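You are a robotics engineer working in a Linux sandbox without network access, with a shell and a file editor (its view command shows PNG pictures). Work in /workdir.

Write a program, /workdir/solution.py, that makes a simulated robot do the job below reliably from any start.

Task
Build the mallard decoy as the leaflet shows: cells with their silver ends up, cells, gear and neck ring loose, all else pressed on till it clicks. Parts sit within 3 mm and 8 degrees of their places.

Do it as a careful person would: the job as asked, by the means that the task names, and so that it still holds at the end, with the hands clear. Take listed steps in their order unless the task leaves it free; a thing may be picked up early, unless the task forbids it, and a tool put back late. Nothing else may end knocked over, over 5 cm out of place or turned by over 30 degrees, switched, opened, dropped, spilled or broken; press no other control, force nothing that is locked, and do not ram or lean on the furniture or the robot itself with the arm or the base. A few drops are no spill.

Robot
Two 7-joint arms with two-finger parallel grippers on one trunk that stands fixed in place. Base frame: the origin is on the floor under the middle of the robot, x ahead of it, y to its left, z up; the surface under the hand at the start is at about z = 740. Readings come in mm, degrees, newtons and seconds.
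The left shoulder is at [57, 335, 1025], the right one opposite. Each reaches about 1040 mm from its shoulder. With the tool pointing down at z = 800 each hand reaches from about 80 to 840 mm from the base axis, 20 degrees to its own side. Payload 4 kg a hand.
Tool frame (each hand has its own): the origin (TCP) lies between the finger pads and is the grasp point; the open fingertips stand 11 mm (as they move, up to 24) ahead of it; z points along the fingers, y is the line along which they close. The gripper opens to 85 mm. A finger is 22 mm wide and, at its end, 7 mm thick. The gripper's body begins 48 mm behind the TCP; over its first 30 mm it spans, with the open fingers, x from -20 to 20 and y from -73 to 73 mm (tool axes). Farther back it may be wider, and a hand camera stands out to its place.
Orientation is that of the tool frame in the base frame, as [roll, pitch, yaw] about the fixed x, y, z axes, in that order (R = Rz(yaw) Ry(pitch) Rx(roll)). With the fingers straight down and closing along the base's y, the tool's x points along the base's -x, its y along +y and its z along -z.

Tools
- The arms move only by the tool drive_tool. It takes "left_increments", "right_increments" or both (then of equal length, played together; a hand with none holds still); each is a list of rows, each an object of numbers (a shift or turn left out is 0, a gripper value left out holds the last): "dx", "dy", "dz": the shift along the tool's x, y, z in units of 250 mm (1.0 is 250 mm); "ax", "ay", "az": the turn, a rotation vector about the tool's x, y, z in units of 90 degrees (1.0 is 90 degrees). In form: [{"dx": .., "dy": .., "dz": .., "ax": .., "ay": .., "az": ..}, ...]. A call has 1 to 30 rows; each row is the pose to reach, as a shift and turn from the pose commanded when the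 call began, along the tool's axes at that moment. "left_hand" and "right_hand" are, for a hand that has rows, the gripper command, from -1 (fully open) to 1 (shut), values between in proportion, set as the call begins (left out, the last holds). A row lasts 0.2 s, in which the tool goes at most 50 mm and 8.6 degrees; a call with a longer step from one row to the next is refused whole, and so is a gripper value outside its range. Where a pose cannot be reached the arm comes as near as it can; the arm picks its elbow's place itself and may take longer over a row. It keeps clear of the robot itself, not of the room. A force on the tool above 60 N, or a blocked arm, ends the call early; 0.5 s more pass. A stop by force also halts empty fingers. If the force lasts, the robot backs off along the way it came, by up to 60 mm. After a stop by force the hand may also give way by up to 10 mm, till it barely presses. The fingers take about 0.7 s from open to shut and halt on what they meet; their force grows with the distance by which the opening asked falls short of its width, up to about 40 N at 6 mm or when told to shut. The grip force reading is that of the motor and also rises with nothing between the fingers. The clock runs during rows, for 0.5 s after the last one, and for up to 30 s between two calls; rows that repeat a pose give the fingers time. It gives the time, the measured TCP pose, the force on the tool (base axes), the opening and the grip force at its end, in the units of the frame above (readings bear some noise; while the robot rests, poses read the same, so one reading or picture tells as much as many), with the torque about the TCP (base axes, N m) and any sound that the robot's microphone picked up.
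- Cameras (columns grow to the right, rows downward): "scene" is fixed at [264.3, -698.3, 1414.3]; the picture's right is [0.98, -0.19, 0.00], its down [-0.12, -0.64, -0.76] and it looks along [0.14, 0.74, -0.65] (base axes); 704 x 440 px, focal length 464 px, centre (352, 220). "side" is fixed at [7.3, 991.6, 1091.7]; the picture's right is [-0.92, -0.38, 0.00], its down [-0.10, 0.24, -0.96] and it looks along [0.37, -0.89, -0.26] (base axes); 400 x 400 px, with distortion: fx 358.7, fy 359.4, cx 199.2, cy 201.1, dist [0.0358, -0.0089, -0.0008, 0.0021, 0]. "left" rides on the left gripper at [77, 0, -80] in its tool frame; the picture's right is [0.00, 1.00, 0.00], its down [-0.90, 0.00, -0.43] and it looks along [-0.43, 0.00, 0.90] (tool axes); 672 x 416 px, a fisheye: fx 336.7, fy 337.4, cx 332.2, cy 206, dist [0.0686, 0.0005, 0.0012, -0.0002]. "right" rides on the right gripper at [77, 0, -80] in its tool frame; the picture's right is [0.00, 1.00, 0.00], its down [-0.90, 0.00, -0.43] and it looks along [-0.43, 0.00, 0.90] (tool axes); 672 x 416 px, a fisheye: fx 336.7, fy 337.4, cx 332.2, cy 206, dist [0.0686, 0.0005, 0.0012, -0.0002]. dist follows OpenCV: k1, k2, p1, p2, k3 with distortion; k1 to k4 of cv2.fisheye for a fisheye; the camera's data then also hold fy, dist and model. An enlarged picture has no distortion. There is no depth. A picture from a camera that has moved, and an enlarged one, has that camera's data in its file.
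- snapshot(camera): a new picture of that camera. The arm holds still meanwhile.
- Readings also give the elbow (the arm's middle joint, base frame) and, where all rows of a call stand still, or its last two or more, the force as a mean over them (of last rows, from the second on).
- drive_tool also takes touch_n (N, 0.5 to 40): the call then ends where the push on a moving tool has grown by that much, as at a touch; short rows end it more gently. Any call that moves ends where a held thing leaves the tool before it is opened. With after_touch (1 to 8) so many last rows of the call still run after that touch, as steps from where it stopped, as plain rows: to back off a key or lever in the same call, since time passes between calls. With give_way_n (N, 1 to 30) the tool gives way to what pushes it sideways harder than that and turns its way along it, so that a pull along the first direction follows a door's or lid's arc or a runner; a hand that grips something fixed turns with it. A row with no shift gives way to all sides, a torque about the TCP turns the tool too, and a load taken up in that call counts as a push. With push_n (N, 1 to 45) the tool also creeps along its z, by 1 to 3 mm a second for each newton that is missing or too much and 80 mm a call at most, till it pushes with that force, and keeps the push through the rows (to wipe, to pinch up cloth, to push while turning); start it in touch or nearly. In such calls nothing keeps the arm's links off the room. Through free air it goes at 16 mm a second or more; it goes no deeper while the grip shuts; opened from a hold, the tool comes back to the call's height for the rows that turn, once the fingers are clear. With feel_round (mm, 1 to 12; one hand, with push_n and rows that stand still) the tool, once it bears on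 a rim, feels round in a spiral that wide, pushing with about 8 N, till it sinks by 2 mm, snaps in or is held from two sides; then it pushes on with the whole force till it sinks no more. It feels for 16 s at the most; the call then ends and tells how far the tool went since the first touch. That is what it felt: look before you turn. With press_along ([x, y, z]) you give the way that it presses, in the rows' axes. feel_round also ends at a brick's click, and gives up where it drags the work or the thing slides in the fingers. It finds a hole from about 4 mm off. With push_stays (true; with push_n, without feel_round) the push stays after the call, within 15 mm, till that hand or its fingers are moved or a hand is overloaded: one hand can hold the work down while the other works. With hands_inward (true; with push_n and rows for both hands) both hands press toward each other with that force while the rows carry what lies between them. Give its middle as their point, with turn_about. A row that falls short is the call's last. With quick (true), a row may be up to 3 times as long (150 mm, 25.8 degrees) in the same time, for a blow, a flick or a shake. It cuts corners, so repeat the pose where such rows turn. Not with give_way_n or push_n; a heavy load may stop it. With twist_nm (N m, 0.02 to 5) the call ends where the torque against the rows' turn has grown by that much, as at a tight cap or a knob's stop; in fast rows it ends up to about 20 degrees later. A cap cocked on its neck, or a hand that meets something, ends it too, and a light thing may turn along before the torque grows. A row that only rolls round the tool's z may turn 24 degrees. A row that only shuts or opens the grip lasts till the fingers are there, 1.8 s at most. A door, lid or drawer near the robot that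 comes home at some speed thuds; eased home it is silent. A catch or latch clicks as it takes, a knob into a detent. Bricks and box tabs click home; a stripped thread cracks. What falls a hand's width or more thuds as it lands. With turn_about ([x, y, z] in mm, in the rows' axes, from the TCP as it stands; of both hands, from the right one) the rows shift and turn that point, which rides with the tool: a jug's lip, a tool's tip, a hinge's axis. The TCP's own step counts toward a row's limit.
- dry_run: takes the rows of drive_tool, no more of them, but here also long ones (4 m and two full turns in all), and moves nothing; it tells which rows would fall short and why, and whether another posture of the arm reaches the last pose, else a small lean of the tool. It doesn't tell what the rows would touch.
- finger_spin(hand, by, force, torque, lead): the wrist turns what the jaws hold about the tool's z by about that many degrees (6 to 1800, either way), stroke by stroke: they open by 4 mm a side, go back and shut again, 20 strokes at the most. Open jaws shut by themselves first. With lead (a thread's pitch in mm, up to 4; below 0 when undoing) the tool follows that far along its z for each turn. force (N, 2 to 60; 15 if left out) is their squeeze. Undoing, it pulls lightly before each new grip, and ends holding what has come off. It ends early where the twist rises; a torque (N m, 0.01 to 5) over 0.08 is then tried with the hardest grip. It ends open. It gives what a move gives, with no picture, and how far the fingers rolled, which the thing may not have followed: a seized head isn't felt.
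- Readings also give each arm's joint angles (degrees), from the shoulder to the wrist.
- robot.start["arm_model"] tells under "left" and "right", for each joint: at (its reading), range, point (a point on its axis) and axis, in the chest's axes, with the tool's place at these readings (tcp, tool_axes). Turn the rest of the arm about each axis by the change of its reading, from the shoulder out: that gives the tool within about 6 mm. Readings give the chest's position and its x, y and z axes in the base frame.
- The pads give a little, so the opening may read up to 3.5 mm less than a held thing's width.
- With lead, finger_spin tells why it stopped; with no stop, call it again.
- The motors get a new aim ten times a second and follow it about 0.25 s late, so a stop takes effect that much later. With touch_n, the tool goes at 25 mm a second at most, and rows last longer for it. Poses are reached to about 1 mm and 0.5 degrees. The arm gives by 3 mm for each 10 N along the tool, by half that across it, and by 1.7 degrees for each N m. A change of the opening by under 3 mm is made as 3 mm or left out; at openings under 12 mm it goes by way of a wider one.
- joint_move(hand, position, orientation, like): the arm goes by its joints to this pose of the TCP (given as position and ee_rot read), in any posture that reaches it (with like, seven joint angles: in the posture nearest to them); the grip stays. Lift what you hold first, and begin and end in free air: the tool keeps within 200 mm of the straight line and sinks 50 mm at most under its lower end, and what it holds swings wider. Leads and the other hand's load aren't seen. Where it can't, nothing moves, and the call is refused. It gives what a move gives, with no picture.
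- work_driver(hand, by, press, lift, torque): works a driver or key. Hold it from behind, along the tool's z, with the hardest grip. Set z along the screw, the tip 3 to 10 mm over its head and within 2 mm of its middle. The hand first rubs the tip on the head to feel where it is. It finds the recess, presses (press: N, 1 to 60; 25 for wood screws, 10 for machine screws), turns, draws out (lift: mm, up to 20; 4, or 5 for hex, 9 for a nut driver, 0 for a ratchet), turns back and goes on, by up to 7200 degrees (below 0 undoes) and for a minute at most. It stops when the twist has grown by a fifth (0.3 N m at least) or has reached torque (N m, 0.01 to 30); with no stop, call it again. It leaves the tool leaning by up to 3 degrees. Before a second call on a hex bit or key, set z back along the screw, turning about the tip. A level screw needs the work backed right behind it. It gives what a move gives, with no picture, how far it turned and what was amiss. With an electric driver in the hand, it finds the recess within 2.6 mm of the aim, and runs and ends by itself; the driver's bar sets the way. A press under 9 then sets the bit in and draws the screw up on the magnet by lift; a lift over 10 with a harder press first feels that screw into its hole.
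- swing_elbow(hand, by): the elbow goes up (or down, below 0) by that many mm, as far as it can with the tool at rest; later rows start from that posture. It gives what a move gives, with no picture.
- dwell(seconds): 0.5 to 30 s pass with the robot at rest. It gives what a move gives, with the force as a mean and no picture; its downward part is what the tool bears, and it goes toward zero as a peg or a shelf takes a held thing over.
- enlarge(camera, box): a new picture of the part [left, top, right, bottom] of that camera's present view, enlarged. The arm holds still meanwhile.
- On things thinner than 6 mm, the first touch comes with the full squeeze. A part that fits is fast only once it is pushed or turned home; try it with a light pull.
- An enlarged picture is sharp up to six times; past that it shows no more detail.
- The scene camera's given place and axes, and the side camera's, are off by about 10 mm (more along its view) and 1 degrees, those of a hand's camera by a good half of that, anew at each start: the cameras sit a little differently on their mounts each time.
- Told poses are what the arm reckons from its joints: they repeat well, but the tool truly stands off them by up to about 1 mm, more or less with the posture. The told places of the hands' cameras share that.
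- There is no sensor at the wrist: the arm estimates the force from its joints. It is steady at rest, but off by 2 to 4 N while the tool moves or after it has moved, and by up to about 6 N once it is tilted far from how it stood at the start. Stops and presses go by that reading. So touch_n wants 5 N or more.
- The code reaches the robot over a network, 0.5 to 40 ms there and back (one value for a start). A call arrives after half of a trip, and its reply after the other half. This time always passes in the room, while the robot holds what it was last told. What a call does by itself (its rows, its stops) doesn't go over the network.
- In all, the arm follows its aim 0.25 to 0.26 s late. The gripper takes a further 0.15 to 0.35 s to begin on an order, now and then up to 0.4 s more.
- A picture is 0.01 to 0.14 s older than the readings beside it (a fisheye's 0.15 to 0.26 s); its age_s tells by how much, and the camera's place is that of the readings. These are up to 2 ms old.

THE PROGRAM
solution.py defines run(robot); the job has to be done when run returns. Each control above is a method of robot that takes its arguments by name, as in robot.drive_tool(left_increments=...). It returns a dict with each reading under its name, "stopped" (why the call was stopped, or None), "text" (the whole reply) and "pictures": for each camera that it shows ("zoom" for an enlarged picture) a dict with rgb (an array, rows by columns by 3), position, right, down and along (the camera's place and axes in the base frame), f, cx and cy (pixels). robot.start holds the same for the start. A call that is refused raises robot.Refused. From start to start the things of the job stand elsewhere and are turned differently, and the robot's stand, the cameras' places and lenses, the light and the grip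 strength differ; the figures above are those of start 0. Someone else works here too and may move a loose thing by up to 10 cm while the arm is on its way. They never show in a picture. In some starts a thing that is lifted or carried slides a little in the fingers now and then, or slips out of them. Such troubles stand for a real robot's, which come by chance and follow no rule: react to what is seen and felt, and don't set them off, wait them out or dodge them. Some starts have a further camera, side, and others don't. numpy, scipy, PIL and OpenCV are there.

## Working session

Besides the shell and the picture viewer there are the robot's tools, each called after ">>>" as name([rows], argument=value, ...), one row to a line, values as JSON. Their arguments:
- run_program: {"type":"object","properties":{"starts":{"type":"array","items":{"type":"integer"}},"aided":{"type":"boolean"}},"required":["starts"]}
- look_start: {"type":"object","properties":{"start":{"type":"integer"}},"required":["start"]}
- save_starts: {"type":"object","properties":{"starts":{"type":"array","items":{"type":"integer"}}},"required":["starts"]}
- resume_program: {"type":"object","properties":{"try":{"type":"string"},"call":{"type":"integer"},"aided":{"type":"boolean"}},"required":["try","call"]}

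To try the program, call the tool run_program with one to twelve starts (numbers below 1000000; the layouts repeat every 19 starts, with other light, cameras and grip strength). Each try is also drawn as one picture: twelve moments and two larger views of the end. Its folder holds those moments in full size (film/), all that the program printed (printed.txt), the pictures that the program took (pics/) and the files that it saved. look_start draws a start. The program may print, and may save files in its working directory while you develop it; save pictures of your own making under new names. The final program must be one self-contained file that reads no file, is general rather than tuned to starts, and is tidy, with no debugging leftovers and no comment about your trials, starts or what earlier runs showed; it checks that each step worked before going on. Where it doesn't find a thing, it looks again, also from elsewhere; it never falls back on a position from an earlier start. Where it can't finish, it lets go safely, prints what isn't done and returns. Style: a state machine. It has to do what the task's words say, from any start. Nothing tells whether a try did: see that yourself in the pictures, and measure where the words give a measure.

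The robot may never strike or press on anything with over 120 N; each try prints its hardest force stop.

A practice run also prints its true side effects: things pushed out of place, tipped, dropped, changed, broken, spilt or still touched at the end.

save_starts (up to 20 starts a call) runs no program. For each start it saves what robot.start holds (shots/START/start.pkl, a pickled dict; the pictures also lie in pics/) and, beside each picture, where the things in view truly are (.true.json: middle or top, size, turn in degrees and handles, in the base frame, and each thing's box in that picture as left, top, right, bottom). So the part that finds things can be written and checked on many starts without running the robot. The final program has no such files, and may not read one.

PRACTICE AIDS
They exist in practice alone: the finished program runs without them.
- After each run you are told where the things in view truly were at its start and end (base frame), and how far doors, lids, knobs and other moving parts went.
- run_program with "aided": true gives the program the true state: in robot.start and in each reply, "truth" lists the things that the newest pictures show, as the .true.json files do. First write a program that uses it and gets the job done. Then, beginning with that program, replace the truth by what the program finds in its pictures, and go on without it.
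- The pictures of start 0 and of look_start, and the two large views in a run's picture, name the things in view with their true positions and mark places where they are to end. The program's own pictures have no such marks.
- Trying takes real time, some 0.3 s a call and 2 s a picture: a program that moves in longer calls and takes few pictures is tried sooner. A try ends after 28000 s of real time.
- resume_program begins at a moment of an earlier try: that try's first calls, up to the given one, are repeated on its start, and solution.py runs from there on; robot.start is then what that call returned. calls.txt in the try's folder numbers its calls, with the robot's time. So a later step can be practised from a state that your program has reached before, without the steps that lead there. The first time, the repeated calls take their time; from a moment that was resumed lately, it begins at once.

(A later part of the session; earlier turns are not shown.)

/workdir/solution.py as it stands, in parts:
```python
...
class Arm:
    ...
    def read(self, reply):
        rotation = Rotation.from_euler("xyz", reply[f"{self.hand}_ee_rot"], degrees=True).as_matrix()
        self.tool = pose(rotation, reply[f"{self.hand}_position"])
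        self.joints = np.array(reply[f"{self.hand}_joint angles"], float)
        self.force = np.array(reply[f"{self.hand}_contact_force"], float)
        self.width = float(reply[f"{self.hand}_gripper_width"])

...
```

```bash
cd /workdir && cat dev/build.sh && wc -l solution.py src/*.py && ls runs | tail -20 && python -c "import ast;ast.parse(open('solution.py').read())"
```

```text
#!/bin/bash
# build.sh [extra.py]  -> solution.py with the dev wrapper; build.sh final -> without
cd /workdir
if [ "$1" = final ]; then cat src/*.py > solution.py; else cat src/*.py dev/wrap.py $1 > solution.py; fi
python -c "import ast;ast.parse(open('/workdir/solution.py').read())" && wc -l solution.py
  2196 solution.py
    96 src/10_math.py
    94 src/20_kin.py
   127 src/30_shapes.py
    45 src/32_hand.py
   272 src/35_parts.py
   316 src/40_vision.py
   314 src/45_scene.py
   209 src/50_arm.py
   186 src/60_planner.py
   410 src/70_job.py
  4265 total
024_start75
024_start76
024_start77
024_start78
024_start79
024_start80
025_start69
025_start81
025_start82
025_start83
025_start84
025_start85
025_start86
025_start87
025_start88
025_start89
025_start90
025_start91
026_start91
027_start91
```

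```bash
cd /workdir && cat dev/wrap.py && cat dev/sm.sh
```

```text
# ======================= development wrapper (not part of the final file) =======================
import pickle, time, os, io, traceback, json
np.set_printoptions(precision=2, suppress=True, linewidth=220)
_LOG = open('log.txt', 'a'); _T0 = time.time(); _CPU0 = time.process_time()
def log(*a): print(*a, file=_LOG, flush=True)
_G = globals()
_KINDS = {k.name: k for k in (HULL, BLOCK, TIN, LEAFLET, *[k for s in STEPS for k in s])}
_IDS = {}
for _n, _k in _KINDS.items():
    _IDS[('kind', _n)] = _k; _IDS[('body', _n)] = _k.body
    for _i, _s in enumerate(_k.seats): _IDS[('seat', _n, _i)] = _s
for _n in ('Job', 'Arm', 'Scene', 'Thing', 'Stop', 'Grip', 'Kinematics', 'Fit'): _IDS[('class', _n)] = _G[_n]
_REV = {id(v): k for k, v in _IDS.items()}
class _P(pickle.Pickler):
    def persistent_id(self, o):
        if isinstance(o, _Spy): return ('robot',)
        if id(o) in _REV: return _REV[id(o)]
        if isinstance(o, (Body, View, Terrain)): return ('none',)
class _U(pickle.Unpickler):
    robot = None
    def persistent_load(self, k): return self.robot if k == ('robot',) else None if k == ('none',) else _IDS[k]
def _dump(o, f):
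    with open(f, 'wb') as h: _P(h).dump(o)
def _load(f, robot=None):
    u = _U(open(f, 'rb')); u.robot = robot; return u.load()
def _relade(scene):
    scene.laden_hull = HULL.body.carrying([(t.kind.body, t.on_hull) for t in scene.riders])
class _Spy:
    def __init__(self, robot, calls=0):
        self._r, self.calls, self.start, self.Refused, self.clock, self.truth = robot, calls, robot.start, robot.Refused, robot.start['clock'], None
    def __getattr__(self, name):
        f = getattr(self._r, name)
        def call(**k):
            try: r = f(**k)
            except self.Refused as e:
                log('   REFUSED', name, e); raise
            self.calls += 1; self.clock = r.get('clock', self.clock)
            if r.get('truth'): self.truth = r['truth']
            if name in ('drive_tool', 'joint_move'):
                h = k.get('hand') or ('left' if 'left_increments' in k else 'right')
                extra = [l for l in r['text'].split('\n') if not l.startswith(('left', 'right', 'clock', 'chest', 'stopped')) and l.strip()]
                log('   %d %s %s n%d' % (self.calls, name[0], h[0], len(k.get(h + '_increments', ()))), 'T' if 'touch_n' in k else '', np.array(r[h + '_position']), 'F', np.array(r[h + '_contact_force']),
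                    'w', r[h + '_gripper_width'], (r['stopped'] or '')[:90], [e[:160] for e in extra] or '')
            return r
        return call
_refine = refine
_last = {}
def _spyfit(name):
    f = getattr(Scene, name)
    def g(self, view, thing, *a):
        t = self.hull if name == 'follow_hull' else thing
        before = t.in_hand if name == 'follow_load' else t.place
        fits = []
        def r(*a, **k):
            fits.append(_refine(*a, **k)); return fits[-1]
        old = _G['refine']; _G['refine'] = r
        try: out = f(self, view, thing, *a)
        finally: _G['refine'] = old
        after = t.in_hand if name == 'follow_load' else t.place
        d = np.r_[after[:3, 3] - before[:3, 3], to_step(after @ inverse(before))[3:]]
        if name == 'follow_rider': d = to_step(inverse(_last['job'].stop.place @ _last['job'].goal) @ t.on_hull)
        log('    ', name, t.kind.name, out, d, ' '.join('%.2f/%.2f/%.0f' % (x.support, x.share, x.length) for x in fits[:4]))
        return out
    setattr(Scene, name, g)
for _n in ('follow', 'follow_hull', 'follow_load', 'follow_rider'): _spyfit(_n)
_detect = Scene.detect
def _detect2(self, views, kind, slack=0.0, around=None):
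    miss = [t for t in self.things if t.kind is kind and not t.seen and t.on_table]; t0 = time.process_time(); fits = []
    def tb(*a):
        fits.append(_tumble(*a)); return fits[-1]
    _G['tumble'] = tb
    _detect(self, views, kind, slack, around)
    if self.borders is not None:
        for t in miss:
            log('     DETECT', kind.name, t.seen, *(('askew' if kind.askew(t.place) else 'level', t.middle, 'up', t.place[2, :3], 'in hull', apply(inverse(self.hull.place), t.middle)) if t.seen else ()),
                'strays', ' '.join('%.2f/%.0f' % (f.support, f.evidence) for f in fits), 'cpu %.0f' % (time.process_time() - t0))
_tumble = tumble; Scene.detect = _detect2
_photo = Arm.photograph
def _photograph(self, point, radius):
    v = _photo(self, point, radius); job = _last['job']; os.makedirs('looks', exist_ok=True)
    _dump(dict(scene=job.scene, tool=v.tool, mount=self.mount, hand=self.hand, opening=round(self.width), f=v.focal, cx=v.middle[0] + .5, cy=v.middle[1] + .5,
               state=_last['state'], part=job.part, point=point, stop=job.stop, goal=job.goal, truth=self.robot.truth), 'looks/%04d.pkl' % self.robot.calls)
    log('   %d look r%.0f' % (self.robot.calls, radius), point)
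    return v
Arm.photograph = _photograph
_reckon = Arm.reckon
def _reckon2(self):
    d = (self.tool - self.aim)[:3, 3]; _reckon(self)
    if np.linalg.norm(d) > 1.3: log('     MISS', d)
Arm.reckon = _reckon2
_feel = Arm.feel
def _feel2(self, goal, *a, **k):
    out = _feel(self, goal, *a, **k); job = _last['job']
    if self.load is not None and job.stop is not None and _last['state'] not in ('carry', 'choose', 'grasp'):
        log('     felt: height %.1f' % job.height(), 'off', (self.tool - job.placing(0))[:2, 3])
    return out
Arm.feel = _feel2
_press = Arm.press
def _press2(self, *a, **k):
    out = _press(self, *a, **k); job = _last['job']
    log('     pressed', out, 'height %.1f' % job.height() if self.load is not None else '')
    return out
Arm.press = _press2
def run(robot):
    spy = _Spy(robot); name = 'survey'
    if robot.start['clock'] < 1: job = Job(spy)
    else:
        cands = [f for f in sorted(os.listdir(RESUME[0] + '/states')) if int(f[:4]) == RESUME[1]]
        job, name = _load(RESUME[0] + '/states/' + cands[0], spy); spy.calls = RESUME[1]; _relade(job.scene); PATCH and PATCH(job, robot); log('resumed', cands[0])
    _last['job'] = job; os.makedirs('states', exist_ok=True); state = getattr(job, name); n = 0; t = time.process_time()
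    try:
        while state is not None:
            name = _last['state'] = state.__name__; n += 1
            if HOOK: state = HOOK(job, state) or state; name = _last['state'] = state.__name__
            _dump((job, name), 'states/%04d_%03d_%s.pkl' % (spy.calls, n, name))
            log('%s %s call %d clock %.0f real %.0f cpu %.0f' % (name.upper(), job.part.kind.name if job.part else '', spy.calls, spy.clock, time.time() - _T0, time.process_time() - _CPU0),
                '%s w%d lean %.0f' % (job.arm.hand, job.grip.width, angle_between((job.part.place @ job.grip.tool)[:3, 2], -Z)) if name == 'approach' else
                'lift %.1f' % job.lift if name in ('insert', 'set_down') else '')
            state = state()
    except Exception:
        log(traceback.format_exc()); print(traceback.format_exc()[-700:])
    print('done', sum(p.seat is not None for p in job.scene.parts), 'attempts', [p.attempts for p in job.scene.parts], 'clock %.0f real %.0f cpu %.0f' % (spy.clock, time.time() - _T0, time.process_time() - _CPU0))
RESUME = None
HOOK = None
PATCH = None
#!/bin/bash
# sm.sh run : one line per part with its states and notable events
python3 - "$@" <<'P'
import sys,re
for run in sys.argv[1:]:
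    print('==',run); cur=None; out=''; F=0
    for l in open(f'/workdir/runs/{run}/log.txt'):
        m=re.match(r'([A-Z_]+) (.*?) ?call (\d+) clock (\d+)(.*)',l)
        if m:
            st,part,call=m.group(1).lower(),m.group(2),m.group(3)
            if st=='choose': out+=' |'; continue
            if part!=cur or (part=='cell' and st=='approach' and 'check' in out.split('|')[-2]): print(out); out=f'{part}@{call}:'; cur=part
            x=re.search(r'(left|right) w(\d+) lean (\d+)',l); y=re.search(r'lift (\S+)',l)
            out+=' '+({'approach':'A','grasp':'G','carry':'C','insert':'I','release':'R','check':'K','press':'P','set_down':'D'}.get(st,st.upper()+'@'+call))
            if x: out+=f'({x.group(1)[0]}{x.group(2)}/{x.group(3)})'
            if y and float(y.group(1)): out+='^%.0f'%float(y.group(1))
            state=st; continue
        m=re.search(r'F \[ *(\S+) +(\S+) +(\S+) *\]',l)
        if m:
            if 'heard' in l: out+=' %s@%.0fN'%(re.search(r"heard: ([^']*)",l).group(1)[:30],max(F,float(m.group(3))))
            F=float(m.group(3))
            if ' j ' in l[:12]: out+=' J'
            if 'stopped' in l and 'changed by as much' not in l: out+=' !'+l.split()[0]+l[l.index('stopped')+7:][:70].strip()
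            elif 'stopped' in l and state not in ('insert','press','set_down','tow'): out+=' !touch'+l.split()[0]
        m=re.search(r'(felt:|pressed None) height (\S+)',l)
        if m and float(m.group(2))<40 and (m.group(1)!='felt:' or 'T' ): 
            if m.group(1)=='felt:': felt=m.group(2); n=out.rstrip(); out=re.sub(r' h[-\d.]+$','',n)+' h'+felt
            else: out+=' p'+m.group(2)
        m=re.search(r'follow_(load|hull|rider) .* False',l)
        if m: out+=' no-'+m.group(1)
        m=re.search(r'follow_load .* True \[(.*?)\]',l)
        if m:
            v=[abs(float(a)) for a in m.group(1).split()]
            if max(v[:3])>2 or max(v[3:])>4: out+=' slid(%.0f,%.0f)'%(max(v[:3]),max(v[3:]))
        m=re.search(r'follow ([a-z ]*) True \[(.*?)\]',l)
        if m:
            v=[abs(float(a)) for a in m.group(2).split()]
            if max(v[:3])>8: out+=' moved(%s,%.0f)'%(m.group(1),max(v[:3]))
        m=re.search(r'DETECT (.*?) (True|False) (askew|level)?',l)
        if m: out+=' <%s%s>'%(m.group(3) or 'none', ' z%.0f up%.1f'%(float(re.findall(r'\[(.*?)\]',l)[2].split()[2]),float(re.findall(r'\[(.*?)\]',l)[1].split()[2])) if m.group(3) else '')
        if l.startswith('HOOK'): out+=' *'+l.split()[1]
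        if 'REFUSED' in l or 'Error' in l: out+=' '+l.strip()[:100]
    print(out)
P
```

```bash
cd /workdir && dev/build.sh && tail -5 solution.py
```

```text
2196 solution.py
        log(traceback.format_exc()); print(traceback.format_exc()[-700:])
    print('done', sum(p.seat is not None for p in job.scene.parts), 'attempts', [p.attempts for p in job.scene.parts], 'clock %.0f real %.0f cpu %.0f' % (spy.clock, time.time() - _T0, time.process_time() - _CPU0))
RESUME = None
HOOK = None
PATCH = None
```

>>> run_program(starts=[92,93,94,95,96,97,98,99,100,101,102,103])

```text
start 92: the program ran to its end; ended at 843 s after 542 calls; force stops 0; side effects: none; picture: runs/028_start92/film.png
truly, at the start (base frame, mm): decoy hull middle [389.0, -155.0, 802.0], turned -23.0 degrees; orange cell middle [304.0, 26.0, 765.0], turned -9.0 degrees; orange cell middle [606.0, 125.0, 765.0], turned 62.0 degrees; orange cell middle [563.0, 45.0, 765.0], turned -1.0 degrees; orange cell middle [411.0, 29.0, 765.0], turned -61.0 degrees; red drive gear middle [416.0, 244.0, 744.0], turned 61.0 degrees; white neck ring middle [413.0, -565.0, 744.0], turned 137.0 degrees; yellow cell lid middle [352.0, 386.0, 746.0], turned -90.0 degrees; wing motor middle [476.0, 43.0, 753.0], turned -20.0 degrees; blue receiver middle [275.0, 404.0, 748.0], turned -139.0 degrees; decoy back middle [571.0, 285.0, 776.0], turned -107.0 degrees; green drake head middle [324.0, -407.0, 757.0], turned -177.0 degrees; decoy tail middle [511.0, -531.0, 755.0], turned 137.0 degrees; left decoy wing middle [454.0, -378.0, 750.0], turned -180.0 degrees; right decoy wing middle [607.0, -94.0, 750.0], turned 173.0 degrees; drilled block middle [285.0, 190.0, 751.0], turned -90.0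 degrees
truly, at the end (base frame, mm): decoy hull middle [389.0, -155.0, 802.0], turned -23.0 degrees; orange cell middle [364.0, -162.0, 826.0], turned -30.0 degrees; orange cell middle [376.0, -132.0, 826.0], turned -133.0 degrees; orange cell middle [340.0, -152.0, 826.0], turned 170.0 degrees; orange cell middle [352.0, -122.0, 826.0], turned -90.0 degrees; red drive gear middle [403.0, -161.0, 844.0], turned 166.0 degrees; white neck ring middle [490.0, -197.0, 845.0], turned -173.0 degrees; yellow cell lid middle [358.0, -142.0, 849.0], turned 157.0 degrees; wing motor middle [403.0, -161.0, 826.0], turned -82.0 degrees; blue receiver middle [433.0, -174.0, 821.0], turned 157.0 degrees; decoy back middle [381.0, -152.0, 862.0], turned -23.0 degrees; green drake head middle [507.0, -205.0, 882.0], turned -23.0 degrees; decoy tail middle [257.0, -100.0, 840.0], turned -23.0 degrees; left decoy wing middle [435.0, -23.0, 832.0], turned -23.0 degrees; right decoy wing middle [328.0, -281.0, 832.0], turned -22.0 degrees
done 14 attempts [1, 1, 1, 1, 1, 2, 1, 1, 1, 1, 1, 4, 1, 1] clock 843 real 1371 cpu 118

start 93: the program ran to its end; ended at 817 s after 544 calls; force stops 0; side effects: none; picture: runs/028_start93/film.png
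truly, at the start (base frame, mm): decoy hull middle [535.0, -38.0, 802.0], turned -117.0 degrees; orange cell middle [573.0, 444.0, 765.0], turned -76.0 degrees; orange cell middle [464.0, 170.0, 765.0], turned -154.0 degrees; orange cell middle [292.0, 25.0, 765.0], turned 80.0 degrees; orange cell middle [339.0, -20.0, 765.0], turned -178.0 degrees; red drive gear middle [274.0, 425.0, 744.0], turned -101.0 degrees; white neck ring middle [275.0, -195.0, 744.0], turned -102.0 degrees; yellow cell lid middle [380.0, 385.0, 746.0], turned 61.0 degrees; wing motor middle [350.0, 104.0, 753.0], turned -164.0 degrees; blue receiver middle [393.0, 162.0, 748.0], turned -148.0 degrees; decoy back middle [512.0, 308.0, 776.0], turned 73.0 degrees; green drake head middle [316.0, -423.0, 757.0], turned -73.0 degrees; decoy tail middle [437.0, -432.0, 755.0], turned 155.0 degrees; left decoy wing middle [515.0, -300.0, 750.0], turned -159.0 degrees; right decoy wing middle [696.0, -348.0, 750.0], turned 12.0 degrees; drilled block middle [335.0, 240.0, 751.0], turned -90.0 degrees
truly, at the end (base frame, mm): decoy hull middle [535.0, -38.0, 802.0], turned -117.0 degrees; orange cell middle [531.0, -12.0, 826.0], turned 30.0 degrees; orange cell middle [560.0, -26.0, 826.0], turned -137.0 degrees; orange cell middle [572.0, -3.0, 826.0], turned -23.0 degrees; orange cell middle [543.0, 11.0, 826.0], turned -19.0 degrees; red drive gear middle [529.0, -51.0, 844.0], turned -70.0 degrees; white neck ring middle [486.0, -134.0, 845.0], turned -74.0 degrees; yellow cell lid middle [551.0, -7.0, 849.0], turned 63.0 degrees; wing motor middle [529.0, -51.0, 826.0], turned -127.0 degrees; blue receiver middle [514.0, -80.0, 821.0], turned -117.0 degrees; decoy back middle [540.0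, -29.0, 862.0], turned -117.0 degrees; green drake head middle [477.0, -151.0, 882.0], turned -117.0 degrees; decoy tail middle [601.0, 90.0, 840.0], turned -117.0 degrees; left decoy wing middle [664.0, -94.0, 832.0], turned -117.0 degrees; right decoy wing middle [415.0, 34.0, 832.0], turned -117.0 degrees; drilled block middle [335.0, 240.0, 751.0], turned -90.0 degrees
done 14 attempts [1, 1, 1, 1, 1, 2, 2, 1, 1, 1, 1, 3, 1, 1] clock 816 real 1289 cpu 109

start 94: the program ran to its end; ended at 819 s after 544 calls; force stops 0; side effects: none; picture: runs/028_start94/film.png
truly, at the start (base frame, mm): decoy hull middle [553.0, 110.0, 802.0], turned 77.0 degrees; orange cell middle [411.0, 497.0, 765.0], turned -163.0 degrees; orange cell middle [646.0, 304.0, 765.0], turned 48.0 degrees; orange cell middle [406.0, 221.0, 765.0], turned 145.0 degrees; orange cell middle [350.0, 508.0, 765.0], turned 46.0 degrees; red drive gear middle [390.0, 166.0, 744.0], turned 2.0 degrees; white neck ring middle [366.0, 94.0, 744.0], turned -168.0 degrees; yellow cell lid middle [556.0, 597.0, 746.0], turned -173.0 degrees; wing motor middle [728.0, 299.0, 753.0], turned -170.0 degrees; blue receiver middle [399.0, 570.0, 748.0], turned -7.0 degrees; decoy back middle [521.0, 368.0, 776.0], turned 170.0 degrees; green drake head middle [400.0, -265.0, 757.0], turned -3.0 degrees; decoy tail middle [365.0, -111.0, 755.0], turned -50.0 degrees; left decoy wing middle [561.0, -140.0, 750.0], turned 171.0 degrees; right decoy wing middle [698.0, -242.0, 750.0], turned -2.0 degrees; drilled block middle [385.0, 390.0, 751.0], turned -90.0 degrees
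truly, at the end (base frame, mm): decoy hull middle [553.0, 110.0, 802.0], turned 77.0 degrees; orange cell middle [558.0, 60.0, 826.0], turned -110.0 degrees; orange cell middle [563.0, 85.0, 826.0], turned 104.0 degrees; orange cell middle [527.0, 67.0, 826.0], turned 80.0 degrees; orange cell middle [532.0, 93.0, 826.0], turned -18.0 degrees; red drive gear middle [556.0, 124.0, 844.0], turned 110.0 degrees; white neck ring middle [577.0, 215.0, 845.0], turned 164.0 degrees; yellow cell lid middle [545.0, 76.0, 849.0], turned -103.0 degrees; wing motor middle [556.0, 124.0, 826.0], turned 179.0 degrees; blue receiver middle [563.0, 156.0, 821.0], turned 77.0 degrees; decoy back middle [551.0, 101.0, 862.0], turned -103.0 degrees; green drake head middle [581.0, 234.0, 882.0], turned 78.0 degrees; decoy tail middle [521.0, -30.0, 840.0], turned 77.0 degrees; left decoy wing middle [414.0, 131.0, 832.0], turned 78.0 degrees; right decoy wing middle [687.0, 71.0, 832.0], turned 77.0 degrees; drilled block middle [385.0, 390.0, 751.0], turned -90.0 degrees
done 14 attempts [1, 1, 1, 1, 1, 2, 2, 1, 1, 1, 1, 2, 1, 2] clock 819 real 1311 cpu 115

start 95: the program ran to its end; ended at 821 s after 522 calls; force stops 0; side effects: none; picture: runs/028_start95/film.png
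truly, at the start (base frame, mm): decoy hull middle [456.0, 99.0, 802.0], turned -98.0 degrees; orange cell middle [290.0, 281.0, 765.0], turned 25.0 degrees; orange cell middle [426.0, 353.0, 765.0], turned -170.0 degrees; orange cell middle [238.0, 241.0, 765.0], turned 133.0 degrees; orange cell middle [289.0, 226.0, 765.0], turned 78.0 degrees; red drive gear middle [588.0, 341.0, 744.0], turned -112.0 degrees; white neck ring middle [377.0, -227.0, 744.0], turned -9.0 degrees; yellow cell lid middle [382.0, 555.0, 746.0], turned 18.0 degrees; wing motor middle [452.0, 305.0, 753.0], turned 31.0 degrees; blue receiver middle [378.0, 314.0, 748.0], turned -114.0 degrees; decoy back middle [548.0, 487.0, 776.0], turned 121.0 degrees; green drake head middle [373.0, -125.0, 757.0], turned -33.0 degrees; decoy tail middle [287.0, -325.0, 755.0], turned -164.0 degrees; left decoy wing middle [280.0, 42.0, 750.0], turned 17.0 degrees; right decoy wing middle [501.0, -246.0, 750.0], turned -87.0 degrees; leaflet middle [755.0, 58.0, 873.0], turned -81.0 degrees
truly, at the end (base frame, mm): decoy hull middle [456.0, 99.0, 802.0], turned -98.0 degrees; orange cell middle [442.0, 122.0, 826.0], turned 64.0 degrees; orange cell middle [446.0, 148.0, 826.0], turned -39.0 degrees; orange cell middle [475.0, 118.0, 826.0], turned -179.0 degrees; orange cell middle [477.0, 143.0, 826.0], turned 48.0 degrees; red drive gear middle [454.0, 84.0, 844.0], turned 76.0 degrees; white neck ring middle [442.0, -9.0, 845.0], turned 172.0 degrees; yellow cell lid middle [460.0, 133.0, 849.0], turned -98.0 degrees; wing motor middle [454.0, 84.0, 826.0], turned 114.0 degrees; blue receiver middle [449.0, 51.0, 821.0], turned -97.0 degrees; decoy back middle [457.0, 108.0, 862.0], turned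 -98.0 degrees; green drake head middle [439.0, -28.0, 883.0], turned -98.0 degrees; decoy tail middle [475.0, 241.0, 840.0], turned -98.0 degrees; left decoy wing middle [595.0, 89.0, 832.0], turned -98.0 degrees; right decoy wing middle [318.0, 126.0, 832.0], turned -98.0 degrees; drilled block middle [285.0, 390.0, 751.0], turned -90.0 degrees
done 14 attempts [1, 1, 1, 1, 1, 2, 1, 1, 1, 1, 1, 2, 2, 1] clock 821 real 1287 cpu 115

start 96: the program ran to its end; ended at 769 s after 511 calls; force stops 1, the hardest at 60 N; side effects: none; picture: runs/028_start96/film.png
truly, at the start (base frame, mm): decoy hull middle [350.0, -63.0, 802.0], turned -42.0 degrees; orange cell middle [455.0, 210.0, 765.0], turned -69.0 degrees; orange cell middle [503.0, 198.0, 765.0], turned 118.0 degrees; orange cell middle [421.0, 196.0, 765.0], turned -28.0 degrees; orange cell middle [353.0, 300.0, 765.0], turned 120.0 degrees; red drive gear middle [605.0, -32.0, 744.0], turned 123.0 degrees; white neck ring middle [430.0, -492.0, 744.0], turned 46.0 degrees; yellow cell lid middle [274.0, 447.0, 746.0], turned 76.0 degrees; wing motor middle [384.0, 375.0, 753.0], turned -123.0 degrees; blue receiver middle [356.0, 159.0, 748.0], turned -161.0 degrees; decoy back middle [499.0, 343.0, 776.0], turned 76.0 degrees; green drake head middle [601.0, -156.0, 757.0], turned 82.0 degrees; decoy tail middle [338.0, -550.0, 755.0], turned 11.0 degrees; left decoy wing middle [415.0, -329.0, 750.0], turned 173.0 degrees; right decoy wing middle [580.0, -390.0, 750.0], turned 22.0 degrees; drilled block middle [285.0, 240.0, 751.0], turned -90.0 degrees
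truly, at the end (base frame, mm): decoy hull middle [350.0, -63.0, 802.0], turned -43.0 degrees; orange cell middle [304.0, -43.0, 826.0], turned 63.0 degrees; orange cell middle [345.0, -37.0, 826.0], turned 36.0 degrees; orange cell middle [326.0, -20.0, 826.0], turned 47.0 degrees; orange cell middle [323.0, -60.0, 826.0], turned 44.0 degrees; red drive gear middle [361.0, -73.0, 844.0], turned -99.0 degrees; white neck ring middle [430.0, -137.0, 845.0], turned 27.0 degrees; yellow cell lid middle [324.0, -40.0, 849.0], turned 138.0 degrees; wing motor middle [360.0, -73.0, 826.0], turned -119.0 degrees; blue receiver middle [385.0, -96.0, 821.0], turned 137.0 degrees; decoy back middle [343.0, -57.0, 862.0], turned 138.0 degrees; green drake head middle [444.0, -150.0, 882.0], turned -43.0 degrees; decoy tail middle [244.0, 34.0, 840.0], turned -43.0 degrees; left decoy wing middle [438.0, 46.0, 832.0], turned -43.0 degrees; right decoy wing middle [248.0, -160.0, 832.0], turned -43.0 degrees; drilled block middle [285.0, 240.0, 751.0], turned -90.0 degrees
done 14 attempts [1, 1, 1, 1, 1, 2, 1, 1, 1, 1, 2, 2, 1, 1] clock 769 real 1159 cpu 112

start 97: the program ran to its end; ended at 861 s after 564 calls; force stops 0; side effects: none; picture: runs/028_start97/film.png
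truly, at the start (base frame, mm): decoy hull middle [619.0, -184.0, 802.0], turned 179.0 degrees; orange cell middle [612.0, 32.0, 765.0], turned 51.0 degrees; orange cell middle [525.0, 194.0, 765.0], turned 136.0 degrees; orange cell middle [633.0, -60.0, 765.0], turned 106.0 degrees; orange cell middle [546.0, 107.0, 765.0], turned -71.0 degrees; red drive gear middle [448.0, 404.0, 744.0], turned -113.0 degrees; white neck ring middle [534.0, -37.0, 744.0], turned 96.0 degrees; yellow cell lid middle [579.0, 432.0, 746.0], turned -50.0 degrees; wing motor middle [500.0, 278.0, 753.0], turned -104.0 degrees; blue receiver middle [479.0, 50.0, 748.0], turned 47.0 degrees; decoy back middle [665.0, 206.0, 776.0], turned 68.0 degrees; green drake head middle [456.0, -394.0, 757.0], turned 122.0 degrees; decoy tail middle [625.0, -559.0, 755.0], turned -33.0 degrees; left decoy wing middle [601.0, -372.0, 750.0], turned 178.0 degrees; right decoy wing middle [849.0, -298.0, 750.0], turned 40.0 degrees; drilled block middle [435.0, 190.0, 751.0], turned -90.0 degrees
truly, at the end (base frame, mm): decoy hull middle [506.0, -30.0, 802.0], turned 178.0 degrees; orange cell middle [528.0, -15.0, 826.0], turned 72.0 degrees; orange cell middle [554.0, -16.0, 826.0], turned 171.0 degrees; orange cell middle [553.0, -48.0, 826.0], turned -32.0 degrees; orange cell middle [527.0, -47.0, 826.0], turned 25.0 degrees; red drive gear middle [492.0, -30.0, 844.0], turned 163.0 degrees; white neck ring middle [398.0, -27.0, 845.0], turned 41.0 degrees; yellow cell lid middle [541.0, -31.0, 849.0], turned 178.0 degrees; wing motor middle [492.0, -30.0, 826.0], turned 134.0 degrees; blue receiver middle [459.0, -29.0, 821.0], turned 178.0 degrees; decoy back middle [516.0, -30.0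, 862.0], turned 178.0 degrees; green drake head middle [379.0, -26.0, 882.0], turned 178.0 degrees; decoy tail middle [650.0, -35.0, 840.0], turned 178.0 degrees; left decoy wing middle [510.0, -170.0, 832.0], turned 178.0 degrees; right decoy wing middle [520.0, 109.0, 832.0], turned 178.0 degrees
done 14 attempts [1, 1, 1, 1, 1, 2, 1, 1, 1, 1, 2, 2, 2, 2] clock 861 real 1441 cpu 133

start 98: the program ran to its end; ended at 939 s after 604 calls; force stops 0; side effects: none; picture: runs/028_start98/film.png
truly, at the start (base frame, mm): decoy hull middle [480.0, -31.0, 802.0], turned -90.0 degrees; orange cell middle [323.0, 69.0, 765.0], turned 105.0 degrees; orange cell middle [603.0, 104.0, 765.0], turned -73.0 degrees; orange cell middle [297.0, -28.0, 765.0], turned 176.0 degrees; orange cell middle [455.0, 259.0, 765.0], turned 82.0 degrees; red drive gear middle [341.0, -8.0, 744.0], turned -174.0 degrees; white neck ring middle [300.0, -141.0, 744.0], turned 17.0 degrees; yellow cell lid middle [430.0, 157.0, 746.0], turned 25.0 degrees; wing motor middle [549.0, 406.0, 753.0], turned 49.0 degrees; blue receiver middle [534.0, 138.0, 748.0], turned 111.0 degrees; decoy back middle [571.0, 275.0, 776.0], turned -95.0 degrees; green drake head middle [481.0, -424.0, 757.0], turned -161.0 degrees; decoy tail middle [344.0, -514.0, 755.0], turned -72.0 degrees; left decoy wing middle [440.0, -260.0, 750.0], turned -126.0 degrees; right decoy wing middle [604.0, -298.0, 750.0], turned 15.0 degrees; drilled block middle [335.0, 240.0, 751.0], turned -90.0 degrees
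truly, at the end (base frame, mm): decoy hull middle [480.0, -31.0, 802.0], turned -90.0 degrees; orange cell middle [496.0, -10.0, 826.0], turned 133.0 degrees; orange cell middle [464.0, -10.0, 826.0], turned -134.0 degrees; orange cell middle [496.0, 16.0, 826.0], turned 2.0 degrees; orange cell middle [464.0, 17.0, 826.0], turned 96.0 degrees; red drive gear middle [480.0, -46.0, 844.0], turned 146.0 degrees; white neck ring middle [480.0, -140.0, 845.0], turned -63.0 degrees; yellow cell lid middle [480.0, 3.0, 849.0], turned -90.0 degrees; wing motor middle [480.0, -46.0, 826.0], turned -20.0 degrees; blue receiver middle [480.0, -79.0, 821.0], turned 90.0 degrees; decoy back middle [480.0, -22.0, 862.0], turned 90.0 degrees; green drake head middle [480.0, -159.0, 882.0], turned -90.0 degrees; decoy tail middle [480.0, 112.0, 840.0], turned -90.0 degrees; left decoy wing middle [620.0, -23.0, 832.0], turned -91.0 degrees; right decoy wing middle [340.0, -22.0, 832.0], turned -90.0 degrees; drilled block middle [335.0, 240.0, 751.0], turned -90.0 degrees
done 14 attempts [1, 1, 1, 1, 1, 2, 3, 1, 1, 2, 1, 2, 1, 2] clock 939 real 1557 cpu 153

start 99: the program ran to its end; ended at 871 s after 572 calls; force stops 0; side effects: none; picture: runs/028_start99/film.png
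truly, at the start (base frame, mm): decoy hull middle [563.0, 171.0, 802.0], turned -3.0 degrees; orange cell middle [318.0, 380.0, 765.0], turned 45.0 degrees; orange cell middle [645.0, 289.0, 765.0], turned 3.0 degrees; orange cell middle [481.0, 519.0, 765.0], turned 60.0 degrees; orange cell middle [464.0, 449.0, 765.0], turned -111.0 degrees; red drive gear middle [447.0, 368.0, 744.0], turned -98.0 degrees; white neck ring middle [348.0, -17.0, 744.0], turned 94.0 degrees; yellow cell lid middle [365.0, 537.0, 746.0], turned -42.0 degrees; wing motor middle [440.0, 582.0, 753.0], turned 111.0 degrees; blue receiver middle [623.0, 516.0, 748.0], turned -119.0 degrees; decoy back middle [627.0, 396.0, 776.0], turned 173.0 degrees; green drake head middle [418.0, -326.0, 757.0], turned 126.0 degrees; decoy tail middle [413.0, -179.0, 755.0], turned 1.0 degrees; left decoy wing middle [472.0, -52.0, 750.0], turned -164.0 degrees; right decoy wing middle [651.0, -237.0, 750.0], turned -14.0 degrees; drilled block middle [385.0, 390.0, 751.0], turned -90.0 degrees
truly, at the end (base frame, mm): decoy hull middle [563.0, 171.0, 802.0], turned -3.0 degrees; orange cell middle [543.0, 188.0, 826.0], turned -129.0 degrees; orange cell middle [516.0, 158.0, 826.0], turned 143.0 degrees; orange cell middle [542.0, 156.0, 826.0], turned 24.0 degrees; orange cell middle [517.0, 190.0, 826.0], turned -134.0 degrees; red drive gear middle [578.0, 170.0, 844.0], turned -47.0 degrees; white neck ring middle [672.0, 167.0, 845.0], turned -96.0 degrees; yellow cell lid middle [529.0, 173.0, 849.0], turned -2.0 degrees; wing motor middle [578.0, 170.0, 826.0], turned -152.0 degrees; blue receiver middle [611.0, 169.0, 821.0], turned 177.0 degrees; decoy back middle [554.0, 172.0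, 862.0], turned 177.0 degrees; green drake head middle [691.0, 166.0, 882.0], turned -3.0 degrees; decoy tail middle [420.0, 177.0, 840.0], turned -2.0 degrees; left decoy wing middle [561.0, 311.0, 832.0], turned -3.0 degrees; right decoy wing middle [548.0, 32.0, 832.0], turned -3.0 degrees; drilled block middle [385.0, 390.0, 751.0], turned -90.0 degrees
done 14 attempts [1, 1, 1, 1, 1, 2, 2, 1, 1, 1, 1, 5, 1, 1] clock 871 real 1354 cpu 120

start 100: the program ran to its end; ended at 775 s after 513 calls; force stops 0; side effects: none; picture: runs/028_start100/film.png
truly, at the start (base frame, mm): decoy hull middle [590.0, 77.0, 802.0], turned 136.0 degrees; orange cell middle [438.0, 293.0, 765.0], turned -115.0 degrees; orange cell middle [480.0, 321.0, 765.0], turned -94.0 degrees; orange cell middle [338.0, 433.0, 765.0], turned 81.0 degrees; orange cell middle [422.0, 408.0, 765.0], turned 139.0 degrees; red drive gear middle [394.0, 127.0, 744.0], turned -107.0 degrees; white neck ring middle [465.0, -243.0, 744.0], turned 165.0 degrees; yellow cell lid middle [586.0, 509.0, 746.0], turned 4.0 degrees; wing motor middle [327.0, 346.0, 753.0], turned 81.0 degrees; blue receiver middle [748.0, 311.0, 748.0], turned -108.0 degrees; decoy back middle [605.0, 340.0, 776.0], turned -90.0 degrees; green drake head middle [619.0, -149.0, 757.0], turned 25.0 degrees; decoy tail middle [505.0, -414.0, 755.0], turned -14.0 degrees; left decoy wing middle [667.0, -302.0, 750.0], turned -89.0 degrees; right decoy wing middle [443.0, -158.0, 750.0], turned -82.0 degrees; drilled block middle [385.0, 290.0, 751.0], turned -90.0 degrees
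truly, at the end (base frame, mm): decoy hull middle [591.0, 77.0, 802.0], turned 136.0 degrees; orange cell middle [613.0, 32.0, 826.0], turned -24.0 degrees; orange cell middle [617.0, 73.0, 826.0], turned 81.0 degrees; orange cell middle [594.0, 51.0, 826.0], turned -73.0 degrees; orange cell middle [635.0, 55.0, 826.0], turned -164.0 degrees; red drive gear middle [580.0, 88.0, 844.0], turned 30.0 degrees; white neck ring middle [513.0, 153.0, 845.0], turned -66.0 degrees; yellow cell lid middle [615.0, 53.0, 849.0], turned 136.0 degrees; wing motor middle [580.0, 87.0, 826.0], turned 135.0 degrees; blue receiver middle [556.0, 110.0, 821.0], turned 135.0 degrees; decoy back middle [597.0, 70.0, 862.0], turned 136.0 degrees; green drake head middle [499.0, 166.0, 882.0], turned 136.0 degrees; decoy tail middle [693.0, -23.0, 840.0], turned 136.0 degrees; left decoy wing middle [499.0, -29.0, 832.0], turned 136.0 degrees; right decoy wing middle [694.0, 171.0, 832.0], turned 136.0 degrees; drilled block middle [385.0, 290.0, 751.0], turned -90.0 degrees
done 14 attempts [1, 1, 1, 1, 1, 1, 2, 1, 1, 1, 1, 2, 1, 1] clock 775 real 1252 cpu 104

start 101: the program ran to its end; ended at 884 s after 583 calls; force stops 0; side effects: none; picture: runs/028_start101/film.png
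truly, at the start (base frame, mm): decoy hull middle [722.0, -16.0, 802.0], turned -86.0 degrees; orange cell middle [665.0, 166.0, 765.0], turned 120.0 degrees; orange cell middle [558.0, 212.0, 765.0], turned 167.0 degrees; orange cell middle [606.0, 251.0, 765.0], turned 149.0 degrees; orange cell middle [465.0, 57.0, 765.0], turned 87.0 degrees; red drive gear middle [427.0, 252.0, 744.0], turned -3.0 degrees; white neck ring middle [537.0, -79.0, 744.0], turned -16.0 degrees; yellow cell lid middle [574.0, 339.0, 746.0], turned 49.0 degrees; wing motor middle [517.0, 86.0, 753.0], turned -3.0 degrees; blue receiver middle [418.0, 353.0, 748.0], turned 77.0 degrees; decoy back middle [740.0, 295.0, 776.0], turned -49.0 degrees; green drake head middle [683.0, -514.0, 757.0], turned -105.0 degrees; decoy tail middle [521.0, -323.0, 755.0], turned 89.0 degrees; left decoy wing middle [613.0, -284.0, 750.0], turned 172.0 degrees; right decoy wing middle [898.0, -331.0, 750.0], turned 94.0 degrees; drilled block middle [485.0, 240.0, 751.0], turned -90.0 degrees
truly, at the end (base frame, mm): decoy hull middle [487.0, -15.0, 802.0], turned -86.0 degrees; orange cell middle [467.0, 31.0, 826.0], turned 125.0 degrees; orange cell middle [469.0, 5.0, 826.0], turned 170.0 degrees; orange cell middle [500.0, 33.0, 826.0], turned -176.0 degrees; orange cell middle [501.0, 8.0, 826.0], turned 17.0 degrees; red drive gear middle [487.0, -29.0, 844.0], turned 63.0 degrees; white neck ring middle [494.0, -124.0, 845.0], turned -21.0 degrees; yellow cell lid middle [484.0, 20.0, 849.0], turned -86.0 degrees; wing motor middle [488.0, -29.0, 826.0], turned -74.0 degrees; blue receiver middle [490.0, -62.0, 821.0], turned -86.0 degrees; decoy back middle [486.0, -5.0, 862.0],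 turned -86.0 degrees; green drake head middle [495.0, -142.0, 882.0], turned -86.0 degrees; decoy tail middle [477.0, 129.0, 840.0], turned -86.0 degrees; left decoy wing middle [625.0, 4.0, 832.0], turned -86.0 degrees; right decoy wing middle [346.0, -15.0, 832.0], turned -86.0 degrees; drilled block middle [485.0, 240.0, 751.0], turned -90.0 degrees
done 14 attempts [1, 1, 1, 1, 1, 2, 1, 2, 1, 1, 2, 2, 1, 3] clock 884 real 1330 cpu 106

start 102: the program ran to its end; ended at 884 s after 583 calls; force stops 0; side effects: none; picture: runs/028_start102/film.png
truly, at the start (base frame, mm): decoy hull middle [526.0, 39.0, 802.0], turned 89.0 degrees; orange cell middle [387.0, 523.0, 765.0], turned -179.0 degrees; orange cell middle [301.0, 510.0, 765.0], turned 163.0 degrees; orange cell middle [301.0, 56.0, 765.0], turned -142.0 degrees; orange cell middle [521.0, 209.0, 765.0], turned -178.0 degrees; red drive gear middle [343.0, 116.0, 744.0], turned 41.0 degrees; white neck ring middle [460.0, -284.0, 744.0], turned -72.0 degrees; yellow cell lid middle [418.0, 321.0, 746.0], turned 132.0 degrees; wing motor middle [561.0, 506.0, 753.0], turned 159.0 degrees; blue receiver middle [370.0, 446.0, 748.0], turned -45.0 degrees; decoy back middle [546.0, 333.0, 776.0], turned -87.0 degrees; green drake head middle [347.0, -77.0, 757.0], turned 83.0 degrees; decoy tail middle [378.0, -212.0, 755.0], turned 141.0 degrees; left decoy wing middle [391.0, -434.0, 750.0], turned -179.0 degrees; right decoy wing middle [571.0, -181.0, 750.0], turned 84.0 degrees; drilled block middle [335.0, 290.0, 751.0], turned -90.0 degrees
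truly, at the end (base frame, mm): decoy hull middle [456.0, 9.0, 802.0], turned 90.0 degrees; orange cell middle [441.0, -12.0, 826.0], turned 173.0 degrees; orange cell middle [473.0, -37.0, 826.0], turned -72.0 degrees; orange cell middle [441.0, -38.0, 826.0], turned 47.0 degrees; orange cell middle [473.0, -12.0, 826.0], turned -82.0 degrees; red drive gear middle [457.0, 24.0, 844.0], turned 179.0 degrees; white neck ring middle [456.0, 118.0, 845.0], turned 81.0 degrees; yellow cell lid middle [456.0, -25.0, 849.0], turned -90.0 degrees; wing motor middle [456.0, 24.0, 826.0], turned 151.0 degrees; blue receiver middle [456.0, 57.0, 821.0], turned -90.0 degrees; decoy back middle [456.0, 0.0, 862.0], turned 90.0 degrees; green drake head middle [456.0, 137.0, 882.0], turned 90.0 degrees; decoy tail middle [457.0, -134.0, 840.0], turned 90.0 degrees; left decoy wing middle [317.0, 0.0, 832.0], turned 90.0 degrees; right decoy wing middle [596.0, 1.0, 832.0], turned 90.0 degrees; drilled block middle [335.0, 290.0, 751.0], turned -90.0 degrees
done 14 attempts [1, 1, 1, 1, 1, 2, 1, 1, 1, 1, 1, 2, 3, 1] clock 884 real 1393 cpu 116

start 103: the program ran to its end; ended at 808 s after 511 calls; force stops 0; side effects: none; picture: runs/028_start103/film.png
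truly, at the start (base frame, mm): decoy hull middle [484.0, -57.0, 802.0], turned 179.0 degrees; orange cell middle [382.0, 290.0, 765.0], turned -106.0 degrees; orange cell middle [233.0, 291.0, 765.0], turned -79.0 degrees; orange cell middle [213.0, 110.0, 765.0], turned -57.0 degrees; orange cell middle [482.0, 256.0, 765.0], turned -35.0 degrees; red drive gear middle [299.0, 50.0, 744.0], turned 124.0 degrees; white neck ring middle [263.0, -70.0, 744.0], turned -54.0 degrees; yellow cell lid middle [264.0, 402.0, 746.0], turned -58.0 degrees; wing motor middle [546.0, 239.0, 753.0], turned 65.0 degrees; blue receiver middle [564.0, 327.0, 748.0], turned -35.0 degrees; decoy back middle [478.0, 111.0, 776.0], turned 179.0 degrees; green drake head middle [270.0, -303.0, 757.0], turned -71.0 degrees; decoy tail middle [478.0, -384.0, 755.0], turned 75.0 degrees; left decoy wing middle [413.0, -245.0, 750.0], turned 127.0 degrees; right decoy wing middle [661.0, -377.0, 750.0], turned -12.0 degrees; drilled block middle [285.0, 190.0, 751.0], turned -90.0 degrees
truly, at the end (base frame, mm): decoy hull middle [484.0, -57.0, 802.0], turned 179.0 degrees; orange cell middle [504.0, -73.0, 826.0], turned -176.0 degrees; orange cell middle [532.0, -42.0, 826.0], turned 146.0 degrees; orange cell middle [505.0, -41.0, 826.0], turned 175.0 degrees; orange cell middle [530.0, -73.0, 826.0], turned -111.0 degrees; red drive gear middle [469.0, -56.0, 844.0], turned -19.0 degrees; white neck ring middle [374.0, -55.0, 845.0], turned -77.0 degrees; yellow cell lid middle [518.0, -57.0, 849.0], turned 179.0 degrees; wing motor middle [469.0, -56.0, 826.0], turned -180.0 degrees; blue receiver middle [436.0, -56.0, 821.0], turned 178.0 degrees; decoy back middle [493.0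, -57.0, 862.0], turned -1.0 degrees; green drake head middle [356.0, -54.0, 882.0], turned 179.0 degrees; decoy tail middle [627.0, -60.0, 840.0], turned 178.0 degrees; left decoy wing middle [490.0, -197.0, 832.0], turned 179.0 degrees; right decoy wing middle [495.0, 83.0, 832.0], turned 179.0 degrees
done 14 attempts [1, 1, 1, 1, 1, 1, 1, 1, 1, 1, 1, 3, 1, 1] clock 808 real 1275 cpu 104
```

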